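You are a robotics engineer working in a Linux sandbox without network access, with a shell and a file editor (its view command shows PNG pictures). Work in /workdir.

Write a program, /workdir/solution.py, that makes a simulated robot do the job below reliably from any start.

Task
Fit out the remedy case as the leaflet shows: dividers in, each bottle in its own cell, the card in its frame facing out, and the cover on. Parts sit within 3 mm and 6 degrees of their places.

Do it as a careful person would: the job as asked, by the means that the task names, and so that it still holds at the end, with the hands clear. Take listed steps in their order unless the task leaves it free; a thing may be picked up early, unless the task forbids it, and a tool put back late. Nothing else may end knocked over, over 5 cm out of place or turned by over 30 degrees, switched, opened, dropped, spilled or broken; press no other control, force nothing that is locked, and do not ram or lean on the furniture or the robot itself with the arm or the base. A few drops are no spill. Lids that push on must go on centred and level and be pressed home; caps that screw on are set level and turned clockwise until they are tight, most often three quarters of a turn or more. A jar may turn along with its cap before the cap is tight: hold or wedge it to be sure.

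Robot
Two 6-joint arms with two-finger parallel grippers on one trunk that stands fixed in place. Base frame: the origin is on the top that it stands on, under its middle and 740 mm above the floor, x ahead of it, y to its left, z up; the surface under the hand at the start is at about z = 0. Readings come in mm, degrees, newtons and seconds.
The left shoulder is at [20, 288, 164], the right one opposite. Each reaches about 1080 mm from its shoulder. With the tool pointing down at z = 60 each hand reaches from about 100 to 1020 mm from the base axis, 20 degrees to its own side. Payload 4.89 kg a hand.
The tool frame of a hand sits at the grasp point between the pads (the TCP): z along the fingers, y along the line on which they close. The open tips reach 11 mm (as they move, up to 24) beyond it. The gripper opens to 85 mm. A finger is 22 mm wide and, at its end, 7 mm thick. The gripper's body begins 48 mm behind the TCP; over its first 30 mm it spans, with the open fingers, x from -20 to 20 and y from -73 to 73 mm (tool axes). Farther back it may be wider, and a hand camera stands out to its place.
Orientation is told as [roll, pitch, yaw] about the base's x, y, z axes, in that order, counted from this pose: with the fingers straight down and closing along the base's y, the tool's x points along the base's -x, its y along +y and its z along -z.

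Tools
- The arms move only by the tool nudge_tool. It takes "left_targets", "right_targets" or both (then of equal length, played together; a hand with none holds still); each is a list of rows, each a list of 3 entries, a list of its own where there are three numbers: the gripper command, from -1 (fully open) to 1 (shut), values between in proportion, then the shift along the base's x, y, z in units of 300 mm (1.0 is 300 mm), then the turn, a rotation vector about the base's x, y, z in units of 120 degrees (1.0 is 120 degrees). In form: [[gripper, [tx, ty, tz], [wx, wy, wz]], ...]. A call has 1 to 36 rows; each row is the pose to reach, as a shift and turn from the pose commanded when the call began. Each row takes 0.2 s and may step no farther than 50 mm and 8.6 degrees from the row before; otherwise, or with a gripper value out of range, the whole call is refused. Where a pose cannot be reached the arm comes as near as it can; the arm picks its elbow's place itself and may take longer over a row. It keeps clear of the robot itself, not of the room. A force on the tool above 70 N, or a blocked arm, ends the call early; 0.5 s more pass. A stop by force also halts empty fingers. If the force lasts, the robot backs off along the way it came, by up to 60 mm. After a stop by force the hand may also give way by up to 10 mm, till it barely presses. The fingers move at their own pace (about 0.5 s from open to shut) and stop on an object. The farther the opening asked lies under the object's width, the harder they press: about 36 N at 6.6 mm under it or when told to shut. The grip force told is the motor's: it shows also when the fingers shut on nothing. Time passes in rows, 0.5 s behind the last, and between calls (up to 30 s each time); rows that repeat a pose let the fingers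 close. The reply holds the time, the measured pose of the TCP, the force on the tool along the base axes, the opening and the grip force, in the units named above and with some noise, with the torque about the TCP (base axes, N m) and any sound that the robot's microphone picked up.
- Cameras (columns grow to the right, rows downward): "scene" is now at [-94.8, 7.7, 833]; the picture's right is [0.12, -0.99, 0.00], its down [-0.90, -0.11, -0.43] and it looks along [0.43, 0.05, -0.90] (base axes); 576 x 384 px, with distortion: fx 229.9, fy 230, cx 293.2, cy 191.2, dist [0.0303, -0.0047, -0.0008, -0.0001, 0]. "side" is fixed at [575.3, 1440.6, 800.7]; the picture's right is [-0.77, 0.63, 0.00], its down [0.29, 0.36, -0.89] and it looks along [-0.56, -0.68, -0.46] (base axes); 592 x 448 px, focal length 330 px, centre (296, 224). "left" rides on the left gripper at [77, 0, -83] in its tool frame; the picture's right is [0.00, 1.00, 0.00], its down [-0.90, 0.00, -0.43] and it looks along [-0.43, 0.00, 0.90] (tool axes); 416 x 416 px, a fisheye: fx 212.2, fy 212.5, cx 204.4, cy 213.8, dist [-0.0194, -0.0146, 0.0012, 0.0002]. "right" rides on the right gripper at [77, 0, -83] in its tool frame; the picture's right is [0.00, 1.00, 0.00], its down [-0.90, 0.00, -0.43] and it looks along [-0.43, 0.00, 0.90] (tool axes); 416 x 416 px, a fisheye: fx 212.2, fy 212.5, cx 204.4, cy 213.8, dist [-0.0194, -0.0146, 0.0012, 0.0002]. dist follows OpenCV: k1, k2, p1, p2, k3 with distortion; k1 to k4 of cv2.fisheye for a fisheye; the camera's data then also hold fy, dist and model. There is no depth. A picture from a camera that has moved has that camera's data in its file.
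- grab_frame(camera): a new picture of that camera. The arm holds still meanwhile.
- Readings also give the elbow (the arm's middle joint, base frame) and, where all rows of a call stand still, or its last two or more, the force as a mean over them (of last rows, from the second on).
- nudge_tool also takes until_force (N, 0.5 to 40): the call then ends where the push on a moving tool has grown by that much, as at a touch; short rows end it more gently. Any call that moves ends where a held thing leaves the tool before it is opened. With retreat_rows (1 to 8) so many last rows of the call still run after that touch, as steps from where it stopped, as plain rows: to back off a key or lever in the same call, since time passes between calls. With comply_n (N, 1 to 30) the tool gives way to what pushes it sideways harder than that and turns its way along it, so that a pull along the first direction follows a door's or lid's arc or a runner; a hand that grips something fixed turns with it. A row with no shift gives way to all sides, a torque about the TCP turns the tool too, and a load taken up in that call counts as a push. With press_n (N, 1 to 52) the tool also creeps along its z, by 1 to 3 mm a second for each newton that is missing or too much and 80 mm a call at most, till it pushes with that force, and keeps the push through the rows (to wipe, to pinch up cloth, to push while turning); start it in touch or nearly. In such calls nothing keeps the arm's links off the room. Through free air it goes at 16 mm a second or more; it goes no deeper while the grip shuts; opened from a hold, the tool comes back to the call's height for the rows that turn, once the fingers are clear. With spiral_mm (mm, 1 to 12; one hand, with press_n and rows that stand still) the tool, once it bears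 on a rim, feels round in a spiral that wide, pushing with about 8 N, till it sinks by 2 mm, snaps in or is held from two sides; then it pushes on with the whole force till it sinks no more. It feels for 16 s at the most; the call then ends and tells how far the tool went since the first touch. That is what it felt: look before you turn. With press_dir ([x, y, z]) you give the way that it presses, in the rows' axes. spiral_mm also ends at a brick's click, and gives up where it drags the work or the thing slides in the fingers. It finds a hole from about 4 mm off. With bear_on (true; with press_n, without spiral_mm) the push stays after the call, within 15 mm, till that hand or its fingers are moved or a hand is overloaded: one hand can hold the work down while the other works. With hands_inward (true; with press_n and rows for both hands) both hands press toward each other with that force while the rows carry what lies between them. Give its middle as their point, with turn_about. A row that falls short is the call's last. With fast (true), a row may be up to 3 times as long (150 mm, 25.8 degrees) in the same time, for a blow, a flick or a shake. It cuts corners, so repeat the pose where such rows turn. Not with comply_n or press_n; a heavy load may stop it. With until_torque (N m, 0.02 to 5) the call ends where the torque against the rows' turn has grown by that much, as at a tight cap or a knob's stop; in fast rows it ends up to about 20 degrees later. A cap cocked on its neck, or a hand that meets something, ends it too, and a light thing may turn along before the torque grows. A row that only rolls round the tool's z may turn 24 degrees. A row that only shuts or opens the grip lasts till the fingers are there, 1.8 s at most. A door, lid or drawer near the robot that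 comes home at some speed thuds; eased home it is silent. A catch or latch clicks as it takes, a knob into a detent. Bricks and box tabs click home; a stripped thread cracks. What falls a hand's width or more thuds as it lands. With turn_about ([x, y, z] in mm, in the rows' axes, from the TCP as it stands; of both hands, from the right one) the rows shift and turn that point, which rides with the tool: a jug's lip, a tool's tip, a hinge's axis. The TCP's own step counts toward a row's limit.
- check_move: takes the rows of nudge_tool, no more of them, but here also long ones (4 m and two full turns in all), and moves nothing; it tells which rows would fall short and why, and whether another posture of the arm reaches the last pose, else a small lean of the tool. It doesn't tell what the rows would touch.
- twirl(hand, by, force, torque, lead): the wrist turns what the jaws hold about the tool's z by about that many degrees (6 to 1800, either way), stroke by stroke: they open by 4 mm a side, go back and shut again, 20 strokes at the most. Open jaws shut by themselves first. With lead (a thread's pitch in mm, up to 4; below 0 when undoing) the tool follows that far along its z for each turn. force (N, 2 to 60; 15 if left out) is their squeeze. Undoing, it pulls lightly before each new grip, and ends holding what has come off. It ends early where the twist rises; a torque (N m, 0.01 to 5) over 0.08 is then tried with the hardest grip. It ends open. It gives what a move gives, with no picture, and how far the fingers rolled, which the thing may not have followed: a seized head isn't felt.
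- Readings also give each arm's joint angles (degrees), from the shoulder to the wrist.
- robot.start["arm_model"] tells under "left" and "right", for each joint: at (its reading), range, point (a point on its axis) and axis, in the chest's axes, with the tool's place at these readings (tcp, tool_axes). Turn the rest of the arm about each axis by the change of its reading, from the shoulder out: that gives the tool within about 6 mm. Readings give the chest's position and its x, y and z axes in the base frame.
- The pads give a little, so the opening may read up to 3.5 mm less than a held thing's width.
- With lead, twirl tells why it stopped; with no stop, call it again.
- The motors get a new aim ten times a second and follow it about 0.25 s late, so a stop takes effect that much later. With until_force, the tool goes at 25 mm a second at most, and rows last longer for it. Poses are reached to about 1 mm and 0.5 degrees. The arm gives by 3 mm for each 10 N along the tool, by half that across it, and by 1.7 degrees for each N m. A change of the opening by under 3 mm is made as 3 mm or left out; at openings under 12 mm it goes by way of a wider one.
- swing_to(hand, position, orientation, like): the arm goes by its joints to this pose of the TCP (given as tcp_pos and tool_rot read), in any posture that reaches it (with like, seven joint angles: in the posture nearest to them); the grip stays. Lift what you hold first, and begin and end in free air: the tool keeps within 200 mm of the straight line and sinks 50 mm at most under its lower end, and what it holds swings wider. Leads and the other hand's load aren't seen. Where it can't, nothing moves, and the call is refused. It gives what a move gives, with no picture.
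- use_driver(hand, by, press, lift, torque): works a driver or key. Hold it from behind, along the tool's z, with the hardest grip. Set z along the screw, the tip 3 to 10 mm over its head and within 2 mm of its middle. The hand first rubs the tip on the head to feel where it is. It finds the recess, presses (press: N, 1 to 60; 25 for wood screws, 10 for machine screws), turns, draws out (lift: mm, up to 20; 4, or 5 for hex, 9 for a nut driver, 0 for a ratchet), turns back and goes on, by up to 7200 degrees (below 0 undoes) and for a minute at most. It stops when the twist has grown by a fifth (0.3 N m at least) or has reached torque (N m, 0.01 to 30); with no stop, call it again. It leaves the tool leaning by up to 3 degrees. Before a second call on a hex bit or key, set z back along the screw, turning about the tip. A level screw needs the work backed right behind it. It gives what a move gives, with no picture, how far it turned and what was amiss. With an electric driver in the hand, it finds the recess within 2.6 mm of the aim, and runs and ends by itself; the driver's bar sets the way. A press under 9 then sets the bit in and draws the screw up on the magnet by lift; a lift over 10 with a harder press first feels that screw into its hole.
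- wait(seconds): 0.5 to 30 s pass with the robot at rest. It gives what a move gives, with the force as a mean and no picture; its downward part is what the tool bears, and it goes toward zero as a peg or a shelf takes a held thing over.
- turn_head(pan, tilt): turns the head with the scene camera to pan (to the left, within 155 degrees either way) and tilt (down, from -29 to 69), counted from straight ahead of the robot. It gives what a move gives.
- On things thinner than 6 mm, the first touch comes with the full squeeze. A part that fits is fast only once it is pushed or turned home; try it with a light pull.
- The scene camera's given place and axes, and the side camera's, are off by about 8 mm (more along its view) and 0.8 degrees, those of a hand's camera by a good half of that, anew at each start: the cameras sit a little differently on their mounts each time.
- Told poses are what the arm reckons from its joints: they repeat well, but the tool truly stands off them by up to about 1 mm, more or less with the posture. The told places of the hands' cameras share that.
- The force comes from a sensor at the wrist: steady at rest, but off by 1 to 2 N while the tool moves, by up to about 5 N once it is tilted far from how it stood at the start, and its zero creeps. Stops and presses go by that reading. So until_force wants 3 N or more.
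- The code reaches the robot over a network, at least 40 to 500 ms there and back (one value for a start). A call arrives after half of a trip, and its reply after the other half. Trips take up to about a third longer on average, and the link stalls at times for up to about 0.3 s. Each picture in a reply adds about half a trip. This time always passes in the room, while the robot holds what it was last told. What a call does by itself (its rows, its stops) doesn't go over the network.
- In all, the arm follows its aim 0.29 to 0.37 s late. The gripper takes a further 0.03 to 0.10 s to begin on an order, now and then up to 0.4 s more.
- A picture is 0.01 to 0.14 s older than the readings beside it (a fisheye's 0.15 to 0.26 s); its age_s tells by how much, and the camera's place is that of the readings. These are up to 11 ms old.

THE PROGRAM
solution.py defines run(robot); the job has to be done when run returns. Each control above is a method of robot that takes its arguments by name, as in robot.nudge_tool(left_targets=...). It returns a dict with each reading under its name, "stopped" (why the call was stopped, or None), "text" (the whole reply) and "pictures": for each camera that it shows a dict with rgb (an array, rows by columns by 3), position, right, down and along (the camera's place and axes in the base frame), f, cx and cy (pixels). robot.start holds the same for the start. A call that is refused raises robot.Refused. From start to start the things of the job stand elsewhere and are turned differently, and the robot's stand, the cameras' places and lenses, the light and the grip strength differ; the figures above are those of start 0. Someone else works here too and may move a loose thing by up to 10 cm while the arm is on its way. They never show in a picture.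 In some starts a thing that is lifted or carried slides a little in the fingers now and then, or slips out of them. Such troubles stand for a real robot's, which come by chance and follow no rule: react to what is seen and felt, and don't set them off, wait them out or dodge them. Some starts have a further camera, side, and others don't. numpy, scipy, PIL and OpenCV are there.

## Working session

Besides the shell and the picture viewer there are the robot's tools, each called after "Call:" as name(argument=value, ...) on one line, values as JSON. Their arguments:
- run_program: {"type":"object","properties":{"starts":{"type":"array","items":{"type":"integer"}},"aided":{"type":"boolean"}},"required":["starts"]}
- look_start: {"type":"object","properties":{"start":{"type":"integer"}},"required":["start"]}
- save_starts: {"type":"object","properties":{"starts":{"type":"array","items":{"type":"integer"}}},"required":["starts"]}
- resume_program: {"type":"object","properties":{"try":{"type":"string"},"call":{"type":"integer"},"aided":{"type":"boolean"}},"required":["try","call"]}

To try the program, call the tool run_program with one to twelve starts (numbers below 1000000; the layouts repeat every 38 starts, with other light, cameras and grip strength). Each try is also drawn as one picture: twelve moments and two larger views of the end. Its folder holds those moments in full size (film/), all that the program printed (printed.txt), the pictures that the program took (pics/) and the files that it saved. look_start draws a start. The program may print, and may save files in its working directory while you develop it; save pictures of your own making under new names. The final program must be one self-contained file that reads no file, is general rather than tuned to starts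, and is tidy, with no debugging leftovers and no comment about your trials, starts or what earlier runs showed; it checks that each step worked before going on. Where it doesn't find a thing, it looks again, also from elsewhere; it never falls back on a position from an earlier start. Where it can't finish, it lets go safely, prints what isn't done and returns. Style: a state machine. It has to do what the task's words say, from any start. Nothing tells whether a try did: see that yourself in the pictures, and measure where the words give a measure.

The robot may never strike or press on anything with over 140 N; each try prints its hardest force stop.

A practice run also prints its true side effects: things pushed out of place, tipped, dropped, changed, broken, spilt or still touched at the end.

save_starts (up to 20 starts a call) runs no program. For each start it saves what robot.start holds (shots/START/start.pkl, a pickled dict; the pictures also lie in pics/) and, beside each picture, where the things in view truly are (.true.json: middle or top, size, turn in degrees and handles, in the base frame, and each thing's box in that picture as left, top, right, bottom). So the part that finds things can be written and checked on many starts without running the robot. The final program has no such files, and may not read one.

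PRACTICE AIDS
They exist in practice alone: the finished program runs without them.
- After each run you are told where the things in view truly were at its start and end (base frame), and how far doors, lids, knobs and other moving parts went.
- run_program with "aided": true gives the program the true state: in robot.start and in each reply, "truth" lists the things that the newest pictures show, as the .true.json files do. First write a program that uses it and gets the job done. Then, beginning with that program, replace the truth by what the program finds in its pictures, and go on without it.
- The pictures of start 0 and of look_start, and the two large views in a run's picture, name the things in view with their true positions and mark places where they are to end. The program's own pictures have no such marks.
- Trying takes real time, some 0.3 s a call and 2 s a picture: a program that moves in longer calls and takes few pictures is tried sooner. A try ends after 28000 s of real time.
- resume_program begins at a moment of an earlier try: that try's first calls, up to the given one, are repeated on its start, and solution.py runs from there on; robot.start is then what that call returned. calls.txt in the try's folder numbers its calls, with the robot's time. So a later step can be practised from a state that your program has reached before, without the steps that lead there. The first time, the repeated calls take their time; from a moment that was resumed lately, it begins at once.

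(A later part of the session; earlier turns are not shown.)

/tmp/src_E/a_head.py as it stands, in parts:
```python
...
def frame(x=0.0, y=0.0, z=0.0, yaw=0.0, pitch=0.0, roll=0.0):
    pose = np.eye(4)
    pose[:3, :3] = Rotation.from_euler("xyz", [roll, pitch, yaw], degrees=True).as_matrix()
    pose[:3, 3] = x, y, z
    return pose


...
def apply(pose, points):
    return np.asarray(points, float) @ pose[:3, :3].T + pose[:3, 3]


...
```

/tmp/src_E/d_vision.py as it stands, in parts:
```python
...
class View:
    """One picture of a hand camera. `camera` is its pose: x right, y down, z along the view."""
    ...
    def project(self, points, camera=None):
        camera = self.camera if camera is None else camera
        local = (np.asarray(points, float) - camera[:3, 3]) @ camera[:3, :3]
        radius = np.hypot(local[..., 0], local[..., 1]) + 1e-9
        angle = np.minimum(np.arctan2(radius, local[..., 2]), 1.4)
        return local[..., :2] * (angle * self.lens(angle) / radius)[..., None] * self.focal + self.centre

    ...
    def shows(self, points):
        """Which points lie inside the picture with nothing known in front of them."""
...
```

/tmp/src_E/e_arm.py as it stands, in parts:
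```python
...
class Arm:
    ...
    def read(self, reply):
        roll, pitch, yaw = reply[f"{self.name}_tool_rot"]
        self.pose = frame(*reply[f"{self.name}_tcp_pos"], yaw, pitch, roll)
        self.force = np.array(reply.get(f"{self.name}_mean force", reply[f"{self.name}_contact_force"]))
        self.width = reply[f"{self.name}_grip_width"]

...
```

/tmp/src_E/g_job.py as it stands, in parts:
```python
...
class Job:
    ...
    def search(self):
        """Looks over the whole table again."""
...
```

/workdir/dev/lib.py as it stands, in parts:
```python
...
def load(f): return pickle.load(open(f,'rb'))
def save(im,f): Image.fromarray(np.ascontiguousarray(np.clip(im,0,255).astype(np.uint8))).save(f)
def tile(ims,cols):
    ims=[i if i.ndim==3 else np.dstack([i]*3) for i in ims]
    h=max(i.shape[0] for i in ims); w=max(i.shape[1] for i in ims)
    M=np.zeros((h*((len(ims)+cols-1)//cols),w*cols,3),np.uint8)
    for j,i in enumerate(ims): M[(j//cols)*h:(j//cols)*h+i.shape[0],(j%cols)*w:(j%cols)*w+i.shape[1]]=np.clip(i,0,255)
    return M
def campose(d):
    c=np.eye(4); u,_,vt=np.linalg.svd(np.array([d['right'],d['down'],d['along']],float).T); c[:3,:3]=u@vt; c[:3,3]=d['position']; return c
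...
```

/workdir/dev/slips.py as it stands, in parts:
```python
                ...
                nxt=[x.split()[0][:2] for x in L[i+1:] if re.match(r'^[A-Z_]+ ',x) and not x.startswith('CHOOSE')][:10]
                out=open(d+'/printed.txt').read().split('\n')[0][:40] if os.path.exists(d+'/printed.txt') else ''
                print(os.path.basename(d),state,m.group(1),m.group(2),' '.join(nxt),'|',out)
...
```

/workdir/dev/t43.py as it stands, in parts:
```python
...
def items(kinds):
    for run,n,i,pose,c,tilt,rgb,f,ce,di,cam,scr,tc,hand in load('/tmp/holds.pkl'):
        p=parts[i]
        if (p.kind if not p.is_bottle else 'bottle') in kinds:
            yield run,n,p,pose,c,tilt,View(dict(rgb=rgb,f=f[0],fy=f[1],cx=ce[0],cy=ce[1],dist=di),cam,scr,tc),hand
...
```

Call:
run_program(starts=[3000,3001,3002,3003,3004,3005,3006,3007,3008,3009,3010,3011])

```text
start 3000: the program ran to its end; ended at 1213 s after 553 calls; force stops 0; side effects: none; picture: runs/045_start3000/film.png
truly, at the start (base frame, mm): walnut remedy case middle [218.0, -63.0, 24.0], turned -94.0 degrees; long divider middle [178.0, 175.0, 22.0], turned -93.0 degrees; long divider middle [213.0, 173.0, 22.0], turned -93.0 degrees; short divider middle [70.0, 182.0, 22.0], turned -93.0 degrees; short divider middle [106.0, 180.0, 22.0], turned -93.0 degrees; short divider middle [142.0, 178.0, 22.0], turned -93.0 degrees; yarrow dropper bottle middle [16.0, -221.0, 52.0], turned -72.0 degrees; arnica dropper bottle middle [221.0, -266.0, 52.0], turned 53.0 degrees; valerian dropper bottle middle [93.0, -16.0, 52.0], turned 151.0 degrees; nettle dropper bottle middle [150.0, -311.0, 52.0], turned 38.0 degrees; sage spray bottle middle [54.0, -84.0, 47.0], turned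 -79.0 degrees; chamomile spray bottle middle [124.0, -212.0, 47.0], turned 29.0 degrees; hawthorn spray bottle middle [285.0, -220.0, 47.0], turned -95.0 degrees; juniper spray bottle middle [429.0, -191.0, 47.0], turned -89.0 degrees; skullcap pill bottle middle [402.0, -353.0, 35.0], turned 89.0 degrees; fennel pill bottle middle [287.0, -470.0, 35.0], turned 5.0 degrees
truly, at the end (base frame, mm): walnut remedy case middle [220.0, -66.0, 24.0], turned -95.0 degrees; long divider middle [202.0, -65.0, 24.0], turned -95.0 degrees; long divider middle [245.0, -68.0, 24.0], turned -95.0 degrees; short divider middle [223.0, -66.0, 24.0], turned -5.0 degrees; yarrow dropper bottle middle [272.0, -4.0, 60.0], turned -77.0 degrees; valerian dropper bottle middle [266.0, -91.0, 60.0], turned -125.0 degrees; sage spray bottle middle [227.0, 0.0, 55.0], turned -174.0 degrees; hawthorn spray bottle middle [222.0, -89.0, 55.0], turned -70.0 degrees; juniper spray bottle middle [217.0, -132.0, 55.0], turned -109.0 degrees; skullcap pill bottle middle [184.0, 4.0, 43.0], turned 99.0 degrees; fennel pill bottle middle [181.0, -41.0, 43.0], turned 90.0 degrees; ginger pill bottle middle [178.0, -85.0, 43.0], turned 122.0 degrees; cayenne pill bottle middle [173.0, -128.0, 43.0], turned -62.0 degrees; first aid card middle [145.0, -60.0, 35.0], turned -95.0 degrees; walnut case cover middle [224.0, -67.0, 92.0], turned -95.0 degrees
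The case is fitted out.

start 3001: the program ran to its end; ended at 904 s after 536 calls; force stops 0; side effects: none; picture: runs/045_start3001/film.png
truly, at the start (base frame, mm): walnut remedy case middle [300.0, -3.0, 24.0], turned -94.0 degrees; long divider middle [358.0, 230.0, 22.0], turned -63.0 degrees; long divider middle [390.0, 246.0, 22.0], turned -63.0 degrees; short divider middle [262.0, 180.0, 22.0], turned -63.0 degrees; short divider middle [294.0, 197.0, 22.0], turned -63.0 degrees; short divider middle [326.0, 213.0, 22.0], turned -63.0 degrees; yarrow dropper bottle middle [151.0, 29.0, 52.0], turned -71.0 degrees; arnica dropper bottle middle [92.0, -10.0, 52.0], turned 85.0 degrees; valerian dropper bottle middle [53.0, -222.0, 52.0], turned -176.0 degrees; nettle dropper bottle middle [184.0, -220.0, 52.0], turned 137.0 degrees; sage spray bottle middle [193.0, -334.0, 47.0], turned 25.0 degrees; chamomile spray bottle middle [435.0, -296.0, 47.0], turned -161.0 degrees; hawthorn spray bottle middle [415.0, -223.0, 47.0], turned 75.0 degrees; juniper spray bottle middle [298.0, -359.0, 47.0], turned 39.0 degrees; skullcap pill bottle middle [370.0, -361.0, 35.0], turned -175.0 degrees; fennel pill bottle middle [503.0, -189.0, 35.0], turned -90.0 degrees
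truly, at the end (base frame, mm): walnut remedy case middle [305.0, -7.0, 24.0], turned -94.0 degrees; long divider middle [287.0, -6.0, 24.0], turned -94.0 degrees; long divider middle [330.0, -8.0, 24.0], turned -94.0 degrees; short divider middle [311.0, 37.0, 24.0], turned -4.0 degrees; short divider middle [306.0, -51.0, 24.0], turned -4.0 degrees; short divider middle [308.0, -7.0, 24.0], turned -4.0 degrees; yarrow dropper bottle middle [356.0, 56.0, 60.0], turned -45.0 degrees; arnica dropper bottle middle [353.0, 12.0, 60.0], turned 22.0 degrees; valerian dropper bottle middle [351.0, -31.0, 60.0], turned -180.0 degrees; nettle dropper bottle middle [347.0, -76.0, 60.0], turned 163.0 degrees; sage spray bottle middle [313.0, 58.0, 55.0], turned 157.0 degrees; hawthorn spray bottle middle [307.0, -30.0, 55.0], turned 102.0 degrees; juniper spray bottle middle [304.0, -73.0, 55.0], turned 96.0 degrees; skullcap pill bottle middle [268.0, 61.0, 43.0], turned -164.0 degrees; ginger pill bottle middle [264.0, -26.0, 43.0], turned 76.0 degrees; cayenne pill bottle middle [261.0, -71.0, 43.0], turned -115.0 degrees
The case is fitted out.

start 3002: the program ran to its end; ended at 1341 s after 655 calls; force stops 0; side effects: none; picture: runs/045_start3002/film.png
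truly, at the start (base frame, mm): walnut remedy case middle [257.0, 46.0, 24.0], turned -86.0 degrees; long divider middle [299.0, 280.0, 22.0], turned -90.0 degrees; long divider middle [335.0, 280.0, 22.0], turned -90.0 degrees; short divider middle [191.0, 279.0, 22.0], turned -90.0 degrees; short divider middle [227.0, 279.0, 22.0], turned -90.0 degrees; short divider middle [263.0, 280.0, 22.0], turned -90.0 degrees; yarrow dropper bottle middle [176.0, -314.0, 52.0], turned 82.0 degrees; arnica dropper bottle middle [269.0, -102.0, 52.0], turned -89.0 degrees; valerian dropper bottle middle [247.0, -320.0, 52.0], turned 103.0 degrees; nettle dropper bottle middle [476.0, -310.0, 52.0], turned 32.0 degrees; sage spray bottle middle [351.0, -317.0, 47.0], turned 90.0 degrees; chamomile spray bottle middle [106.0, 67.0, 47.0], turned 80.0 degrees; hawthorn spray bottle middle [109.0, -131.0, 47.0], turned 107.0 degrees; juniper spray bottle middle [392.0, -111.0, 47.0], turned -92.0 degrees; skullcap pill bottle middle [335.0, -108.0, 35.0], turned 81.0 degrees; fennel pill bottle middle [96.0, -238.0, 35.0], turned -179.0 degrees
truly, at the end (base frame, mm): walnut remedy case middle [263.0, 48.0, 24.0], turned -84.0 degrees; long divider middle [245.0, 46.0, 24.0], turned -84.0 degrees; long divider middle [289.0, 51.0, 24.0], turned 95.0 degrees; short divider middle [263.0, 93.0, 24.0], turned 6.0 degrees; short divider middle [271.0, 4.0, 24.0], turned 6.0 degrees; short divider middle [267.0, 48.0, 24.0], turned 6.0 degrees; arnica dropper bottle middle [309.0, 75.0, 60.0], turned -48.0 degrees; nettle dropper bottle middle [316.0, -12.0, 60.0], turned 97.0 degrees; sage spray bottle middle [261.0, 114.0, 55.0], turned 95.0 degrees; hawthorn spray bottle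 middle [269.0, 26.0, 55.0], turned 98.0 degrees; juniper spray bottle middle [273.0, -17.0, 55.0], turned -71.0 degrees; skullcap pill bottle middle [216.0, 110.0, 43.0], turned 56.0 degrees; fennel pill bottle middle [221.0, 67.0, 43.0], turned 65.0 degrees; cayenne pill bottle middle [230.0, -22.0, 43.0], turned -143.0 degrees; first aid card middle [189.0, 42.0, 35.0], turned -85.0 degrees; walnut case cover middle [267.0, 48.0, 92.0], turned -84.0 degrees
The case is fitted out.

start 3003: the program ran to its end; ended at 1063 s after 520 calls; force stops 0; side effects: none; picture: runs/045_start3003/film.png
truly, at the start (base frame, mm): walnut remedy case middle [262.0, 201.0, 24.0], turned -90.0 degrees; long divider middle [375.0, 415.0, 22.0], turned -104.0 degrees; long divider middle [410.0, 406.0, 22.0], turned -104.0 degrees; short divider middle [270.0, 441.0, 22.0], turned -104.0 degrees; short divider middle [305.0, 432.0, 22.0], turned -104.0 degrees; short divider middle [340.0, 424.0, 22.0], turned -104.0 degrees; yarrow dropper bottle middle [241.0, 51.0, 52.0], turned 78.0 degrees; arnica dropper bottle middle [80.0, 145.0, 52.0], turned 28.0 degrees; valerian dropper bottle middle [368.0, -35.0, 52.0], turned -110.0 degrees; nettle dropper bottle middle [303.0, -154.0, 52.0], turned 2.0 degrees; sage spray bottle middle [128.0, 23.0, 47.0], turned -147.0 degrees; chamomile spray bottle middle [86.0, -119.0, 47.0], turned -13.0 degrees; hawthorn spray bottle middle [96.0, -40.0, 47.0], turned 51.0 degrees; juniper spray bottle middle [247.0, -45.0, 47.0], turned 115.0 degrees; skullcap pill bottle middle [140.0, 263.0, 35.0], turned -158.0 degrees; fennel pill bottle middle [24.0, 227.0, 35.0], turned 62.0 degrees
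truly, at the end (base frame, mm): walnut remedy case middle [253.0, 204.0, 24.0], turned -90.0 degrees; long divider middle [235.0, 204.0, 24.0], turned 90.0 degrees; long divider middle [279.0, 204.0, 24.0], turned -90.0 degrees; short divider middle [257.0, 248.0, 24.0], turned -180.0 degrees; short divider middle [257.0, 160.0, 24.0], turned -180.0 degrees; short divider middle [257.0, 204.0, 24.0], turned -180.0 degrees; yarrow dropper bottle middle [300.0, 270.0, 60.0], turned 77.0 degrees; arnica dropper bottle middle [300.0, 226.0, 60.0], turned 13.0 degrees; valerian dropper bottle middle [301.0, 181.0, 60.0], turned -79.0 degrees; nettle dropper bottle middle [301.0, 138.0, 60.0], turned 32.0 degrees; sage spray bottle middle [256.0, 270.0, 55.0], turned 167.0 degrees; chamomile spray bottle middle [256.0, 226.0, 55.0], turned -29.0 degrees; hawthorn spray bottle middle [257.0, 181.0, 55.0], turned 66.0 degrees; juniper spray bottle middle [256.0, 137.0, 55.0], turned 118.0 degrees; skullcap pill bottle middle [213.0, 270.0, 43.0], turned 126.0 degrees; fennel pill bottle middle [211.0, 225.0, 43.0], turned 31.0 degrees
The case is fitted out.

start 3004: the program ran to its end; ended at 1035 s after 624 calls; force stops 0; side effects: none; picture: runs/045_start3004/film.png
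truly, at the start (base frame, mm): walnut remedy case middle [310.0, 159.0, 24.0], turned -87.0 degrees; long divider middle [317.0, 377.0, 22.0], turned -75.0 degrees; long divider middle [352.0, 386.0, 22.0], turned -75.0 degrees; short divider middle [213.0, 349.0, 22.0], turned -75.0 degrees; short divider middle [248.0, 359.0, 22.0], turned -75.0 degrees; short divider middle [282.0, 368.0, 22.0], turned -75.0 degrees; yarrow dropper bottle middle [121.0, -242.0, 52.0], turned -17.0 degrees; arnica dropper bottle middle [332.0, 4.0, 52.0], turned -177.0 degrees; valerian dropper bottle middle [407.0, -227.0, 52.0], turned -176.0 degrees; nettle dropper bottle middle [477.0, -197.0, 52.0], turned -34.0 degrees; sage spray bottle middle [366.0, -67.0, 47.0], turned -168.0 degrees; chamomile spray bottle middle [295.0, -123.0, 47.0], turned 154.0 degrees; hawthorn spray bottle middle [226.0, -22.0, 47.0], turned -7.0 degrees; juniper spray bottle middle [223.0, -133.0, 47.0], turned 120.0 degrees; skullcap pill bottle middle [139.0, -137.0, 35.0], turned -17.0 degrees; fennel pill bottle middle [165.0, 203.0, 35.0], turned -173.0 degrees
truly, at the end (base frame, mm): walnut remedy case middle [313.0, 162.0, 24.0], turned -87.0 degrees; long divider middle [296.0, 161.0, 24.0], turned 93.0 degrees; long divider middle [339.0, 163.0, 24.0], turned -87.0 degrees; short divider middle [315.0, 205.0, 24.0], turned 3.0 degrees; short divider middle [320.0, 118.0, 24.0], turned 3.0 degrees; short divider middle [318.0, 162.0, 24.0], turned 3.0 degrees; yarrow dropper bottle middle [358.0, 230.0, 60.0], turned -14.0 degrees; arnica dropper bottle middle [360.0, 186.0, 60.0], turned -159.0 degrees; valerian dropper bottle middle [362.0, 142.0, 60.0], turned -128.0 degrees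; nettle dropper bottle middle [365.0, 98.0, 60.0], turned 14.0 degrees; sage spray bottle middle [313.0, 227.0, 55.0], turned 167.0 degrees; chamomile spray bottle middle [316.0, 183.0, 55.0], turned 173.0 degrees; hawthorn spray bottle middle [318.0, 139.0, 55.0], turned -4.0 degrees; juniper spray bottle middle [321.0, 96.0, 55.0], turned 142.0 degrees; skullcap pill bottle middle [269.0, 225.0, 43.0], turned -59.0 degrees; fennel pill bottle middle [272.0, 182.0, 43.0], turned 160.0 degrees
The case is fitted out.

start 3005: the program ran to its end; ended at 1392 s after 661 calls; force stops 0; side effects: none; picture: runs/045_start3005/film.png
truly, at the start (base frame, mm): walnut remedy case middle [191.0, 196.0, 24.0], turned -179.0 degrees; long divider middle [356.0, 410.0, 22.0], turned -93.0 degrees; long divider middle [392.0, 408.0, 22.0], turned -93.0 degrees; short divider middle [248.0, 416.0, 22.0], turned -93.0 degrees; short divider middle [284.0, 414.0, 22.0], turned -93.0 degrees; short divider middle [320.0, 412.0, 22.0], turned -93.0 degrees; yarrow dropper bottle middle [390.0, 43.0, 52.0], turned -15.0 degrees; arnica dropper bottle middle [322.0, -242.0, 52.0], turned -112.0 degrees; valerian dropper bottle middle [96.0, -134.0, 52.0], turned 21.0 degrees; nettle dropper bottle middle [462.0, -143.0, 52.0], turned 25.0 degrees; sage spray bottle middle [125.0, 44.0, 47.0], turned -117.0 degrees; chamomile spray bottle middle [314.0, 64.0, 47.0], turned 103.0 degrees; hawthorn spray bottle middle [328.0, -146.0, 47.0], turned -6.0 degrees; juniper spray bottle middle [477.0, 4.0, 47.0], turned -45.0 degrees; skullcap pill bottle middle [460.0, -76.0, 35.0], turned 125.0 degrees; fennel pill bottle middle [323.0, -40.0, 35.0],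 turned -127.0 degrees
truly, at the end (base frame, mm): walnut remedy case middle [189.0, 198.0, 24.0], turned -178.0 degrees; long divider middle [189.0, 217.0, 24.0], turned -178.0 degrees; long divider middle [190.0, 173.0, 24.0], turned -178.0 degrees; short divider middle [233.0, 196.0, 24.0], turned -88.0 degrees; short divider middle [146.0, 194.0, 24.0], turned 92.0 degrees; short divider middle [190.0, 195.0, 24.0], turned 92.0 degrees; yarrow dropper bottle middle [257.0, 152.0, 60.0], turned 1.0 degrees; arnica dropper bottle middle [213.0, 151.0, 60.0], turned -96.0 degrees; valerian dropper bottle middle [168.0, 150.0, 60.0], turned -8.0 degrees; nettle dropper bottle middle [125.0, 149.0, 60.0], turned 156.0 degrees; sage spray bottle middle [255.0, 197.0, 55.0], turned -115.0 degrees; chamomile spray bottle middle [211.0, 196.0, 55.0], turned 105.0 degrees; hawthorn spray bottle middle [167.0, 194.0, 55.0], turned 10.0 degrees; juniper spray bottle middle [123.0, 193.0, 55.0], turned -118.0 degrees; skullcap pill bottle middle [255.0, 241.0, 43.0], turned 155.0 degrees; fennel pill bottle middle [210.0, 239.0, 43.0], turned -125.0 degrees
The case is fitted out.

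start 3006: the program ran to its end; ended at 1272 s after 678 calls; force stops 0; side effects: none; picture: runs/045_start3006/film.png
truly, at the start (base frame, mm): walnut remedy case middle [317.0, 46.0, 24.0], turned -92.0 degrees; long divider middle [340.0, 315.0, 22.0], turned -57.0 degrees; long divider middle [370.0, 335.0, 22.0], turned -57.0 degrees; short divider middle [250.0, 256.0, 22.0], turned -57.0 degrees; short divider middle [280.0, 276.0, 22.0], turned -57.0 degrees; short divider middle [310.0, 295.0, 22.0], turned -57.0 degrees; yarrow dropper bottle middle [399.0, -119.0, 52.0], turned 15.0 degrees; arnica dropper bottle middle [132.0, 25.0, 52.0], turned -176.0 degrees; valerian dropper bottle middle [574.0, -195.0, 52.0], turned 152.0 degrees; nettle dropper bottle middle [289.0, -170.0, 52.0], turned 76.0 degrees; sage spray bottle middle [201.0, -107.0, 47.0], turned -47.0 degrees; chamomile spray bottle middle [492.0, 244.0, 47.0], turned -111.0 degrees; hawthorn spray bottle middle [414.0, -268.0, 47.0], turned 150.0 degrees; juniper spray bottle middle [339.0, -284.0, 47.0], turned -126.0 degrees; skullcap pill bottle middle [198.0, 27.0, 35.0], turned 111.0 degrees; fennel pill bottle middle [187.0, -332.0, 35.0], turned 93.0 degrees
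truly, at the end (base frame, mm): walnut remedy case middle [318.0, 39.0, 24.0], turned -91.0 degrees; yarrow dropper bottle middle [368.0, 103.0, 60.0], turned 29.0 degrees; valerian dropper bottle middle [365.0, 16.0, 60.0], turned -165.0 degrees; chamomile spray bottle middle [323.0, 61.0, 55.0], turned -158.0 degrees; hawthorn spray bottle middle [321.0, 17.0, 55.0], turned 163.0 degrees; fennel pill bottle middle [278.0, 63.0, 43.0], turned 152.0 degrees; ginger pill bottle middle [277.0, 19.0, 43.0], turned -7.0 degrees; first aid card middle [244.0, 42.0, 35.0], turned -92.0 degrees; walnut case cover middle [322.0, 39.0, 92.0], turned -91.0 degrees
The case is fitted out.

start 3007: the program ran to its end; ended at 1021 s after 515 calls; force stops 0; side effects: none; picture: runs/045_start3007/film.png
truly, at the start (base frame, mm): walnut remedy case middle [230.0, 67.0, 24.0], turned 76.0 degrees; long divider middle [475.0, 261.0, 22.0], turned -110.0 degrees; long divider middle [509.0, 249.0, 22.0], turned -110.0 degrees; short divider middle [374.0, 298.0, 22.0], turned -110.0 degrees; short divider middle [408.0, 286.0, 22.0], turned -110.0 degrees; short divider middle [442.0, 273.0, 22.0], turned -110.0 degrees; yarrow dropper bottle middle [486.0, -151.0, 52.0], turned 78.0 degrees; arnica dropper bottle middle [119.0, -88.0, 52.0], turned -101.0 degrees; valerian dropper bottle middle [245.0, -221.0, 52.0], turned -56.0 degrees; nettle dropper bottle middle [239.0, -110.0, 52.0], turned 104.0 degrees; sage spray bottle middle [378.0, -276.0, 47.0], turned -10.0 degrees; chamomile spray bottle middle [429.0, -140.0, 47.0], turned -79.0 degrees; hawthorn spray bottle middle [279.0, -302.0, 47.0], turned -89.0 degrees; juniper spray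 bottle middle [315.0, -80.0, 47.0], turned -4.0 degrees; skullcap pill bottle middle [380.0, -39.0, 35.0], turned -12.0 degrees; fennel pill bottle middle [318.0, -194.0, 35.0], turned 145.0 degrees
truly, at the end (base frame, mm): walnut remedy case middle [225.0, 69.0, 24.0], turned 77.0 degrees; long divider middle [243.0, 65.0, 24.0], turned 76.0 degrees; long divider middle [200.0, 75.0, 24.0], turned -104.0 degrees; short divider middle [212.0, 27.0, 24.0], turned 167.0 degrees; short divider middle [232.0, 113.0, 24.0], turned 167.0 degrees; short divider middle [222.0, 70.0, 24.0], turned 167.0 degrees; yarrow dropper bottle middle [165.0, 16.0, 60.0], turned 65.0 degrees; arnica dropper bottle middle [174.0, 58.0, 60.0], turned -99.0 degrees; valerian dropper bottle middle [185.0, 101.0, 60.0], turned -69.0 degrees; nettle dropper bottle middle [194.0, 144.0, 60.0], turned 90.0 degrees; sage spray bottle middle [207.0, 6.0, 55.0], turned 6.0 degrees; chamomile spray bottle middle [217.0, 48.0, 55.0], turned -92.0 degrees; hawthorn spray bottle middle [227.0, 90.0, 55.0], turned -82.0 degrees; juniper spray bottle middle [237.0, 133.0, 55.0], turned -107.0 degrees; skullcap pill bottle middle [249.0, -5.0, 43.0], turned -10.0 degrees; fennel pill bottle middle [259.0, 38.0, 43.0], turned 147.0 degrees
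The case is fitted out.

start 3008: the program ran to its end; ended at 928 s after 475 calls; force stops 0; side effects: none; picture: runs/045_start3008/film.png
truly, at the start (base frame, mm): walnut remedy case middle [308.0, 142.0, 24.0], turned -93.0 degrees; long divider middle [397.0, 354.0, 22.0], turned -103.0 degrees; long divider middle [432.0, 346.0, 22.0], turned -103.0 degrees; short divider middle [292.0, 379.0, 22.0], turned -103.0 degrees; short divider middle [327.0, 370.0, 22.0], turned -103.0 degrees; short divider middle [362.0, 362.0, 22.0], turned -103.0 degrees; yarrow dropper bottle middle [58.0, -139.0, 52.0], turned -173.0 degrees; arnica dropper bottle middle [339.0, -24.0, 52.0], turned -109.0 degrees; valerian dropper bottle middle [441.0, -82.0, 52.0], turned -35.0 degrees; nettle dropper bottle middle [114.0, -102.0, 52.0], turned -88.0 degrees; sage spray bottle middle [141.0, -34.0, 47.0], turned 22.0 degrees; chamomile spray bottle middle [406.0, -20.0, 47.0], turned -121.0 degrees; hawthorn spray bottle middle [182.0, 234.0, 47.0], turned -34.0 degrees; juniper spray bottle middle [207.0, -16.0, 47.0], turned -47.0 degrees; skullcap pill bottle middle [303.0, -134.0, 35.0], turned -159.0 degrees; fennel pill bottle middle [157.0, 96.0, 35.0], turned -102.0 degrees
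truly, at the end (base frame, mm): walnut remedy case middle [304.0, 139.0, 24.0], turned -93.0 degrees; long divider middle [286.0, 140.0, 24.0], turned -93.0 degrees; long divider middle [330.0, 138.0, 24.0], turned -93.0 degrees; short divider middle [310.0, 183.0, 24.0], turned 177.0 degrees; short divider middle [305.0, 96.0, 24.0], turned 177.0 degrees; short divider middle [308.0, 139.0, 24.0], turned 177.0 degrees; yarrow dropper bottle middle [354.0, 202.0, 60.0], turned -101.0 degrees; arnica dropper bottle middle [353.0, 158.0, 60.0], turned -127.0 degrees; valerian dropper bottle middle [351.0, 114.0, 60.0], turned -53.0 degrees; nettle dropper bottle middle [348.0, 70.0, 60.0], turned -76.0 degrees; sage spray bottle middle [311.0, 205.0, 55.0], turned 63.0 degrees; chamomile spray bottle middle [308.0, 161.0, 55.0], turned -124.0 degrees; hawthorn spray bottle middle [306.0, 118.0, 55.0], turned -157.0 degrees; juniper spray bottle middle [304.0, 73.0, 55.0], turned -35.0 degrees; skullcap pill bottle middle [267.0, 207.0, 43.0], turned -117.0 degrees; fennel pill bottle middle [265.0, 164.0, 43.0], turned -105.0 degrees
The case is fitted out.

start 3009: the program ran to its end; ended at 1063 s after 473 calls; force stops 0; side effects: none; picture: runs/045_start3009/film.png
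truly, at the start (base frame, mm): walnut remedy case middle [225.0, 94.0, 24.0], turned -89.0 degrees; long divider middle [386.0, 352.0, 22.0], turned -76.0 degrees; long divider middle [421.0, 360.0, 22.0], turned -76.0 degrees; short divider middle [282.0, 325.0, 22.0], turned -76.0 degrees; short divider middle [317.0, 334.0, 22.0], turned -76.0 degrees; short divider middle [352.0, 343.0, 22.0], turned -76.0 degrees; yarrow dropper bottle middle [421.0, -165.0, 52.0], turned -52.0 degrees; arnica dropper bottle middle [357.0, -174.0, 52.0], turned 17.0 degrees; valerian dropper bottle middle [297.0, -52.0, 52.0], turned -46.0 degrees; nettle dropper bottle middle [38.0, -148.0, 52.0], turned -69.0 degrees; sage spray bottle middle [176.0, -100.0, 47.0], turned 127.0 degrees; chamomile spray bottle middle [372.0, -97.0, 47.0], turned -70.0 degrees; hawthorn spray bottle middle [239.0, -183.0, 47.0], turned -64.0 degrees; juniper spray bottle middle [487.0, -161.0, 47.0], turned -176.0 degrees; skullcap pill bottle middle [459.0, -48.0, 35.0], turned 126.0 degrees; fennel pill bottle middle [60.0, 90.0, 35.0], turned 115.0 degrees
truly, at the end (base frame, mm): walnut remedy case middle [222.0, 95.0, 24.0], turned -89.0 degrees; long divider middle [204.0, 95.0, 24.0], turned 91.0 degrees; long divider middle [248.0, 95.0, 24.0], turned -89.0 degrees; short divider middle [225.0, 139.0, 24.0], turned -179.0 degrees; short divider middle [226.0, 50.0, 24.0], turned 1.0 degrees; short divider middle [226.0, 95.0, 24.0], turned -179.0 degrees; yarrow dropper bottle middle [268.0, 162.0, 60.0], turned -6.0 degrees; arnica dropper bottle middle [269.0, 118.0, 60.0], turned 62.0 degrees; valerian dropper bottle middle [269.0, 73.0, 60.0], turned -31.0 degrees; nettle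 dropper bottle middle [271.0, 31.0, 60.0], turned -68.0 degrees; sage spray bottle middle [225.0, 161.0, 55.0], turned 82.0 degrees; chamomile spray bottle middle [225.0, 117.0, 55.0], turned -54.0 degrees; hawthorn spray bottle middle [226.0, 73.0, 55.0], turned -48.0 degrees; juniper spray bottle middle [226.0, 29.0, 55.0], turned -146.0 degrees; skullcap pill bottle middle [181.0, 160.0, 43.0], turned 96.0 degrees; fennel pill bottle middle [181.0, 115.0, 43.0], turned 71.0 degrees
The case is fitted out.

start 3010: the program ran to its end; ended at 1124 s after 540 calls; force stops 0; side effects: none; picture: runs/045_start3010/film.png
truly, at the start (base frame, mm): walnut remedy case middle [315.0, 63.0, 24.0], turned -89.0 degrees; long divider middle [293.0, 308.0, 22.0], turned -61.0 degrees; long divider middle [325.0, 326.0, 22.0], turned -61.0 degrees; short divider middle [199.0, 256.0, 22.0], turned -61.0 degrees; short divider middle [230.0, 273.0, 22.0], turned -61.0 degrees; short divider middle [262.0, 291.0, 22.0], turned -61.0 degrees; yarrow dropper bottle middle [125.0, -109.0, 52.0], turned 25.0 degrees; arnica dropper bottle middle [142.0, 85.0, 52.0], turned -1.0 degrees; valerian dropper bottle middle [207.0, -317.0, 52.0], turned 84.0 degrees; nettle dropper bottle middle [616.0, -209.0, 52.0], turned 90.0 degrees; sage spray bottle middle [294.0, -150.0, 47.0], turned 158.0 degrees; chamomile spray bottle middle [503.0, 271.0, 47.0], turned -57.0 degrees; hawthorn spray bottle middle [579.0, -283.0, 47.0], turned 164.0 degrees; juniper spray bottle middle [315.0, -246.0, 47.0], turned -131.0 degrees; skullcap pill bottle middle [410.0, -367.0, 35.0], turned 114.0 degrees; fennel pill bottle middle [240.0, -92.0, 35.0], turned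 -180.0 degrees
truly, at the end (base frame, mm): walnut remedy case middle [314.0, 61.0, 24.0], turned -90.0 degrees; long divider middle [296.0, 61.0, 24.0], turned -90.0 degrees; long divider middle [340.0, 61.0, 24.0], turned -90.0 degrees; short divider middle [318.0, 105.0, 24.0], turned 0.0 degrees; short divider middle [318.0, 17.0, 24.0], turned -180.0 degrees; short divider middle [318.0, 61.0, 24.0], turned 0.0 degrees; yarrow dropper bottle middle [362.0, 127.0, 60.0], turned 24.0 degrees; arnica dropper bottle middle [362.0, 84.0, 60.0], turned -1.0 degrees; valerian dropper bottle middle [362.0, 38.0, 60.0], turned 99.0 degrees; nettle dropper bottle middle [362.0, -5.0, 60.0], turned 135.0 degrees; sage spray bottle middle [318.0, 127.0, 55.0], turned 128.0 degrees; chamomile spray bottle middle [318.0, 83.0, 55.0], turned -102.0 degrees; hawthorn spray bottle middle [318.0, 39.0, 55.0], turned -151.0 degrees; juniper spray bottle middle [318.0, -5.0, 55.0], turned -101.0 degrees; skullcap pill bottle middle [274.0, 127.0, 43.0], turned 129.0 degrees; fennel pill bottle middle [274.0, 83.0, 43.0], turned -180.0 degrees
The case is fitted out.

start 3011: the program ran to its end; ended at 913 s after 484 calls; force stops 0; side effects: none; picture: runs/045_start3011/film.png
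truly, at the start (base frame, mm): walnut remedy case middle [294.0, 13.0, 24.0], turned -106.0 degrees; long divider middle [342.0, 291.0, 22.0], turned -78.0 degrees; long divider middle [378.0, 299.0, 22.0], turned -78.0 degrees; short divider middle [237.0, 268.0, 22.0], turned -78.0 degrees; short divider middle [272.0, 276.0, 22.0], turned -78.0 degrees; short divider middle [307.0, 284.0, 22.0], turned -78.0 degrees; yarrow dropper bottle middle [316.0, -155.0, 52.0], turned 112.0 degrees; arnica dropper bottle middle [402.0, -174.0, 52.0], turned 5.0 degrees; valerian dropper bottle middle [452.0, -280.0, 52.0], turned 33.0 degrees; nettle dropper bottle middle [219.0, -144.0, 52.0], turned -51.0 degrees; sage spray bottle middle [314.0, -269.0, 47.0], turned 96.0 degrees; chamomile spray bottle middle [441.0, -109.0, 47.0], turned 40.0 degrees; hawthorn spray bottle middle [87.0, 42.0, 47.0], turned 74.0 degrees; juniper spray bottle middle [97.0, -203.0, 47.0], turned 168.0 degrees; skullcap pill bottle middle [149.0, 67.0, 35.0], turned -54.0 degrees; fennel pill bottle middle [129.0, -86.0, 35.0], turned 162.0 degrees
truly, at the end (base frame, mm): walnut remedy case middle [295.0, 7.0, 24.0], turned -106.0 degrees; long divider middle [278.0, 12.0, 24.0], turned -105.0 degrees; long divider middle [320.0, 0.0, 24.0], turned -105.0 degrees; short divider middle [310.0, 48.0, 24.0], turned -16.0 degrees; short divider middle [287.0, -37.0, 24.0], turned -16.0 degrees; short divider middle [298.0, 6.0, 24.0], turned -15.0 degrees; yarrow dropper bottle middle [359.0, 57.0, 60.0], turned 142.0 degrees; arnica dropper bottle middle [346.0, 16.0, 60.0], turned -26.0 degrees; valerian dropper bottle middle [335.0, -27.0, 60.0], turned 77.0 degrees; nettle dropper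 bottle middle [323.0, -69.0, 60.0], turned -36.0 degrees; sage spray bottle middle [317.0, 70.0, 55.0], turned 81.0 degrees; chamomile spray bottle middle [305.0, 27.0, 55.0], turned 40.0 degrees; hawthorn spray bottle middle [293.0, -15.0, 55.0], turned 44.0 degrees; juniper spray bottle middle [281.0, -58.0, 55.0], turned -118.0 degrees; skullcap pill bottle middle [272.0, 82.0, 43.0], turned -129.0 degrees; fennel pill bottle middle [261.0, 39.0, 43.0], turned 132.0 degrees
The case is fitted out.
```

```bash
cd /workdir/dev; cat t90.py; echo ------; cat t91.py; echo ------; cat t92.py; ls ../runs | grep 045; cmp ../solution.py /tmp/solution_E.py && echo same
```

```text
from lib import *
import re
ends={2000:(301,-103,-89),2001:(309,34,-90),2002:(268,63,-95),2003:(223,39,-94),2004:(324,47,-87),2005:(280,12,-89),2006:(273,157,-177),2007:(211,77,85),2008:(303,59,-92),2009:(298,-2,-92),2010:(275,25,85),2011:(215,19,-23)}
cards=[];fin=[];insp=[]
for s,(x,y,yaw) in ends.items():
    d=f'/workdir/runs/044_start{s}'
    case=frame(x,y,0,yaw)@frame(0,4)
    pics=sorted(glob.glob(d+'/pics/*_*.png'),key=lambda f:int(os.path.basename(f).split('_')[0]))
    pics=[p for p in pics if re.search('left|right',p)]
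    def vw(p):
        j=json.load(open(p[:-4]+'.json')); j['rgb']=np.array(Image.open(p).convert('RGB'))
        return View(j,campose(j),[],np.array([100,70,50.]))
    # the card seen from its front
    best=None
    for p in pics[-12:]:
        v=vw(p); o=apply(inv(case),v.origin)
        if o[1]<-120 and abs(o[0])<130 and v.shows(apply(case,[[0,-79,40]])).all(): best=v
    if best is not None:
        xs,zs=np.meshgrid(np.arange(-50,50,.4),np.arange(70,0,-.4))
        px=best.project(apply(case,np.stack([xs,0*xs-79.4,zs],-1))).astype(np.float32)
        im=cv2.remap(best.rgb,px,None,cv2.INTER_CUBIC); im=np.clip(im*230/np.percentile(im,99),0,255).astype(np.uint8)
    else: im=np.zeros((175,250,3),np.uint8)
    cv2.putText(im,str(s),(2,14),0,.5,(255,255,0)); cards.append(im)
    f=np.array(Image.open(d+'/film.png').convert('RGB'))
    fin.append(cv2.resize(f[600:,:],(640,200),interpolation=cv2.INTER_AREA))
save(tile(cards,4),'/workdir/v/cards44.png'); save(tile(fin,2),'/workdir/v/fin44.png')
------
from lib import *
import re
# true end places as told by the run: case, five dividers, then bottles by (row, column)
E={2000:((301,-103,-89),[(283,-103),(327,-102),(305,-59),(306,-146),(305,-103)],[(347,-37),(349,-80),(349,-124),(349,-168),(305,-37),(305,-81),(306,-126),(306,-170),(261,-38),(261,-82)]),
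2001:((309,34,-90),[(291,34),(335,35),(313,79),(314,-10),(313,35)],[None,(356,56),(356,12),(358,-31),(312,100),None,(313,13),None,(268,100),None,None,(269,-31)]),
2002:((268,63,-95),[(250,65),(294,61),(276,107),(268,19),(272,63)],[(321,125),(318,81),(314,37),(311,-7),(278,128),(274,85),(270,41),(266,-3),None,(229,89),(225,45)]),
2003:((223,39,-94),[(204,41),(248,37),(230,82),(223,-5),(226,39)],[(275,101),(271,58),(268,14),(266,-30),(231,105),(228,60),(224,16),(222,-27),(188,107),(183,64)]),
2004:((324,47,-87),[(306,46),(350,48),(326,91),(330,3),(328,47)],[(369,115),(371,71),(372,27),None,(324,113),(326,69),(328,24),(330,-19),(280,109),(282,66),(284,23)]),
2005:((280,12,-89),[(262,11),(306,12),(283,55),(285,-32),(284,11)],[(326,78),(326,34),(328,-10),(327,-53),(283,77),(283,34),(284,-11),(284,-54),(238,77),(238,33)]),
2006:((273,157,-177),[(272,175),(275,131),(317,156),(229,151),(273,154)],[(341,114),(297,111),(254,109),(210,107),(339,158),(296,154),(251,152),(208,149),(336,202),(293,199)]),
2007:((211,77,85),[(230,75),(186,79),(204,33),(212,121),(207,77)],[(157,15),(161,59),None,None,(202,11),(205,56),(209,99),(213,142),(246,8),(250,51),None,(257,139)]),
2008:((303,59,-92),[(285,60),(329,58),(309,103),(306,15),(307,59)],[(353,124),(352,80),(350,36),(348,-8),(309,125),(307,81),(306,37),(304,-7),(265,127),(263,82)]),
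2009:((298,-2,-92),[(280,-1),(324,-3),(304,42),(301,-46),(302,-2)],[(348,62),(347,18),(345,-26),(343,-70),(304,64),(303,19),(301,-24),(298,-69),(260,65),(258,20)]),
2010:((275,25,85),[(293,23),(249,27),(268,-19),(275,69),(271,25)],[(223,-38),(226,7),(230,50),(233,93),(265,-40),(268,3),(272,46),(277,90),(309,-45),(313,-1)]),
2011:((215,19,-23),[(208,2),(225,42),(176,39),(257,6),(217,23)],[(174,88),(213,71),(254,54),(295,38),(155,48),(196,31),(237,14),None,(138,6),(179,-10),(219,-27)])}
parts=make_parts(); tiles=[]
for s,(c,dv,bt) in E.items():
    case=frame(c[0],c[1],0,c[2])@frame(0,4)
    homes=np.array([(case@p.home)[:2,3] for p in parts[:17]])
    de=max(norm(homes[:5]-d,axis=1).min() for d in dv); be=max(norm(h-b) for h,b in zip(homes[5:],bt) if b)
    d=f'/workdir/runs/044_start{s}'
    pics=sorted(glob.glob(d+'/pics/*_*.png'),key=lambda f:int(os.path.basename(f).split('_')[0]))
    pics=[p for p in pics if re.search('left|right',p) and not os.path.basename(p).startswith('000')]
    js=[json.load(open(p[:-4]+'.json')) for p in pics]
    high=[int(os.path.basename(p).split('_')[0]) for p,j in zip(pics,js) if j['position'][2]>375]
    print(s,'divider %.1f bottle %.1f'%(de,be),'pictures',len(pics),'overview pictures',len(high),high[8::8])
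    k=[i for i,j in enumerate(js) if abs(j['position'][2]-272.6)<4 and norm(np.array(j['position'][:2])-case[:2,3])<30][-1]
    j=js[k]; j['rgb']=np.array(Image.open(pics[k]).convert('RGB')); v=View(j,campose(j),[],np.array([100,70,50.]))
    xs,ys=np.meshgrid(np.arange(-120,120,.8),np.arange(100,-100,-.8))
    im=cv2.remap(v.rgb,v.project(apply(case,np.stack([xs,ys,0*xs+65],-1))).astype(np.float32),None,cv2.INTER_CUBIC)
    im=np.clip(im*260/np.percentile(im,98),0,255).astype(np.uint8); cv2.putText(im,str(s),(2,14),0,.5,(255,255,0)); tiles.append(im)
save(tile(tiles,4),'/workdir/v/insp44.png')
------
from lib import *
import re
s=sys.argv[1]; a,b=int(sys.argv[2]),int(sys.argv[3])
d=f'/workdir/runs/044_start{s}'
pics=sorted(glob.glob(d+'/pics/*_*.png'),key=lambda f:int(os.path.basename(f).split('_')[0]))
pics=[p for p in pics if a<=int(os.path.basename(p).split('_')[0])<=b]
ims=[]
for p in pics:
    j=json.load(open(p[:-4]+'.json')); print(os.path.basename(p)[:-4],np.round(j['position']).astype(int).tolist(),end=' | ')
    im=np.ascontiguousarray(np.rot90(np.array(Image.open(p).convert('RGB').resize((260,260))),2)); cv2.putText(im,os.path.basename(p)[:-4],(2,14),0,.5,(255,255,0)); ims.append(im)
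if len(sys.argv)>4: save(tile(ims,6),'/workdir/v/'+sys.argv[4])
print()
045_start3000
045_start3001
045_start3002
045_start3003
045_start3004
045_start3005
045_start3006
045_start3007
045_start3008
045_start3009
045_start3010
045_start3011
same
```

```bash
cd /workdir/dev; cat > t93.py <<'EOF'
from lib import *
import re
ends={3000:(220,-66,-95),3001:(305,-7,-94),3002:(263,48,-84),3003:(253,204,-90),3004:(313,162,-87),3005:(189,198,-178),3006:(318,39,-91),3007:(225,69,77),3008:(304,139,-93),3009:(222,95,-89),3010:(314,61,-90),3011:(295,7,-106)}
cards=[];fin=[];tiles=[]
for s,(x,y,yaw) in ends.items():
    d=f'/workdir/runs/045_start{s}'
    case=frame(x,y,0,yaw)@frame(0,4)
    pics=sorted(glob.glob(d+'/pics/*_*.png'),key=lambda f:int(os.path.basename(f).split('_')[0]))
    pics=[p for p in pics if re.search('left|right',os.path.basename(p)) and not os.path.basename(p).startswith('000')]
    def vw(p):
        j=json.load(open(p[:-4]+'.json')); j['rgb']=np.array(Image.open(p).convert('RGB'))
        return View(j,campose(j),[],np.array([100,70,50.]))
    best=None
    for p in pics[-12:]:
        v=vw(p); o=apply(inv(case),v.origin)
        if o[1]<-120 and abs(o[0])<130 and v.shows(apply(case,[[0,-79,40]])).all(): best=v
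    if best is not None:
        xs,zs=np.meshgrid(np.arange(-50,50,.4),np.arange(70,0,-.4))
        px=best.project(apply(case,np.stack([xs,0*xs-79.4,zs],-1))).astype(np.float32)
        im=cv2.remap(best.rgb,px,None,cv2.INTER_CUBIC); im=np.clip(im*230/np.percentile(im,99),0,255).astype(np.uint8)
    else: im=np.zeros((175,250,3),np.uint8)
    cv2.putText(im,str(s),(2,14),0,.5,(255,255,0)); cards.append(im)
    f=np.array(Image.open(d+'/film.png').convert('RGB'))
    g=cv2.resize(f[600:,:],(800,250),interpolation=cv2.INTER_AREA); cv2.putText(g,str(s),(2,244),0,.6,(255,255,0),2); fin.append(g)
    js=[json.load(open(p[:-4]+'.json')) for p in pics]
    high=[int(os.path.basename(p).split('_')[0]) for p,j in zip(pics,js) if j['position'][2]>375]
    print(s,'pictures',len(pics),'overview pictures',len(high),high[8:], '| printed:', open(d+'/printed.txt').read().strip()[:200].replace('\n',' / '))
    ks=[i for i,j in enumerate(js) if abs(j['position'][2]-272.6)<4 and norm(np.array(j['position'][:2])-case[:2,3])<30]
    v=vw(pics[ks[-1]])
    xs,ys=np.meshgrid(np.arange(-120,120,.8),np.arange(100,-100,-.8))
    im=cv2.remap(v.rgb,v.project(apply(case,np.stack([xs,ys,0*xs+65],-1))).astype(np.float32),None,cv2.INTER_CUBIC)
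    im=np.clip(im*260/np.percentile(im,98),0,255).astype(np.uint8); cv2.putText(im,str(s),(2,14),0,.5,(255,255,0)); tiles.append(im)
save(tile(cards,4),'/workdir/v/cards45.png'); save(tile(fin,2),'/workdir/v/fin45.png'); save(tile(tiles,4),'/workdir/v/insp45.png')
EOF
timeout 200 python t93.py; ls ../runs/045_start3000
```

```text
3000 pictures 107 overview pictures 8 [] | printed: The case is fitted out.
3001 pictures 100 overview pictures 8 [] | printed: The case is fitted out.
3002 pictures 123 overview pictures 24 [325, 328, 331, 335, 340, 343, 346, 349, 520, 523, 526, 529, 534, 537, 540, 543] | printed: The case is fitted out.
3003 pictures 110 overview pictures 16 [178, 182, 185, 188, 193, 196, 200, 203] | printed: The case is fitted out.
3004 pictures 123 overview pictures 22 [77, 80, 83, 87, 93, 96, 488, 491, 495, 498, 503, 506, 509, 512] | printed: The case is fitted out.
3005 pictures 138 overview pictures 32 [86, 89, 92, 96, 102, 105, 108, 112, 377, 380, 383, 386, 391, 394, 397, 401, 524, 527, 530, 533, 538, 542, 545, 548] | printed: The case is fitted out.
3006 pictures 146 overview pictures 40 [112, 115, 118, 121, 127, 130, 133, 137, 311, 314, 317, 320, 326, 329, 332, 335, 357, 361, 364, 367, 372, 375, 378, 381, 398, 401, 404, 407, 412, 415, 419, 422] | printed: The case is fitted out.
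3007 pictures 110 overview pictures 16 [428, 431, 434, 437, 443, 446, 449, 452] | printed: The case is fitted out.
3008 pictures 99 overview pictures 8 [] | printed: The case is fitted out.
3009 pictures 100 overview pictures 8 [] | printed: The case is fitted out.
3010 pictures 112 overview pictures 16 [179, 183, 186, 189, 194, 197, 201, 204] | printed: The case is fitted out.
3011 pictures 102 overview pictures 8 [] | printed: The case is fitted out.
calls.txt
film
film.png
pics
printed.txt
solution.py
```

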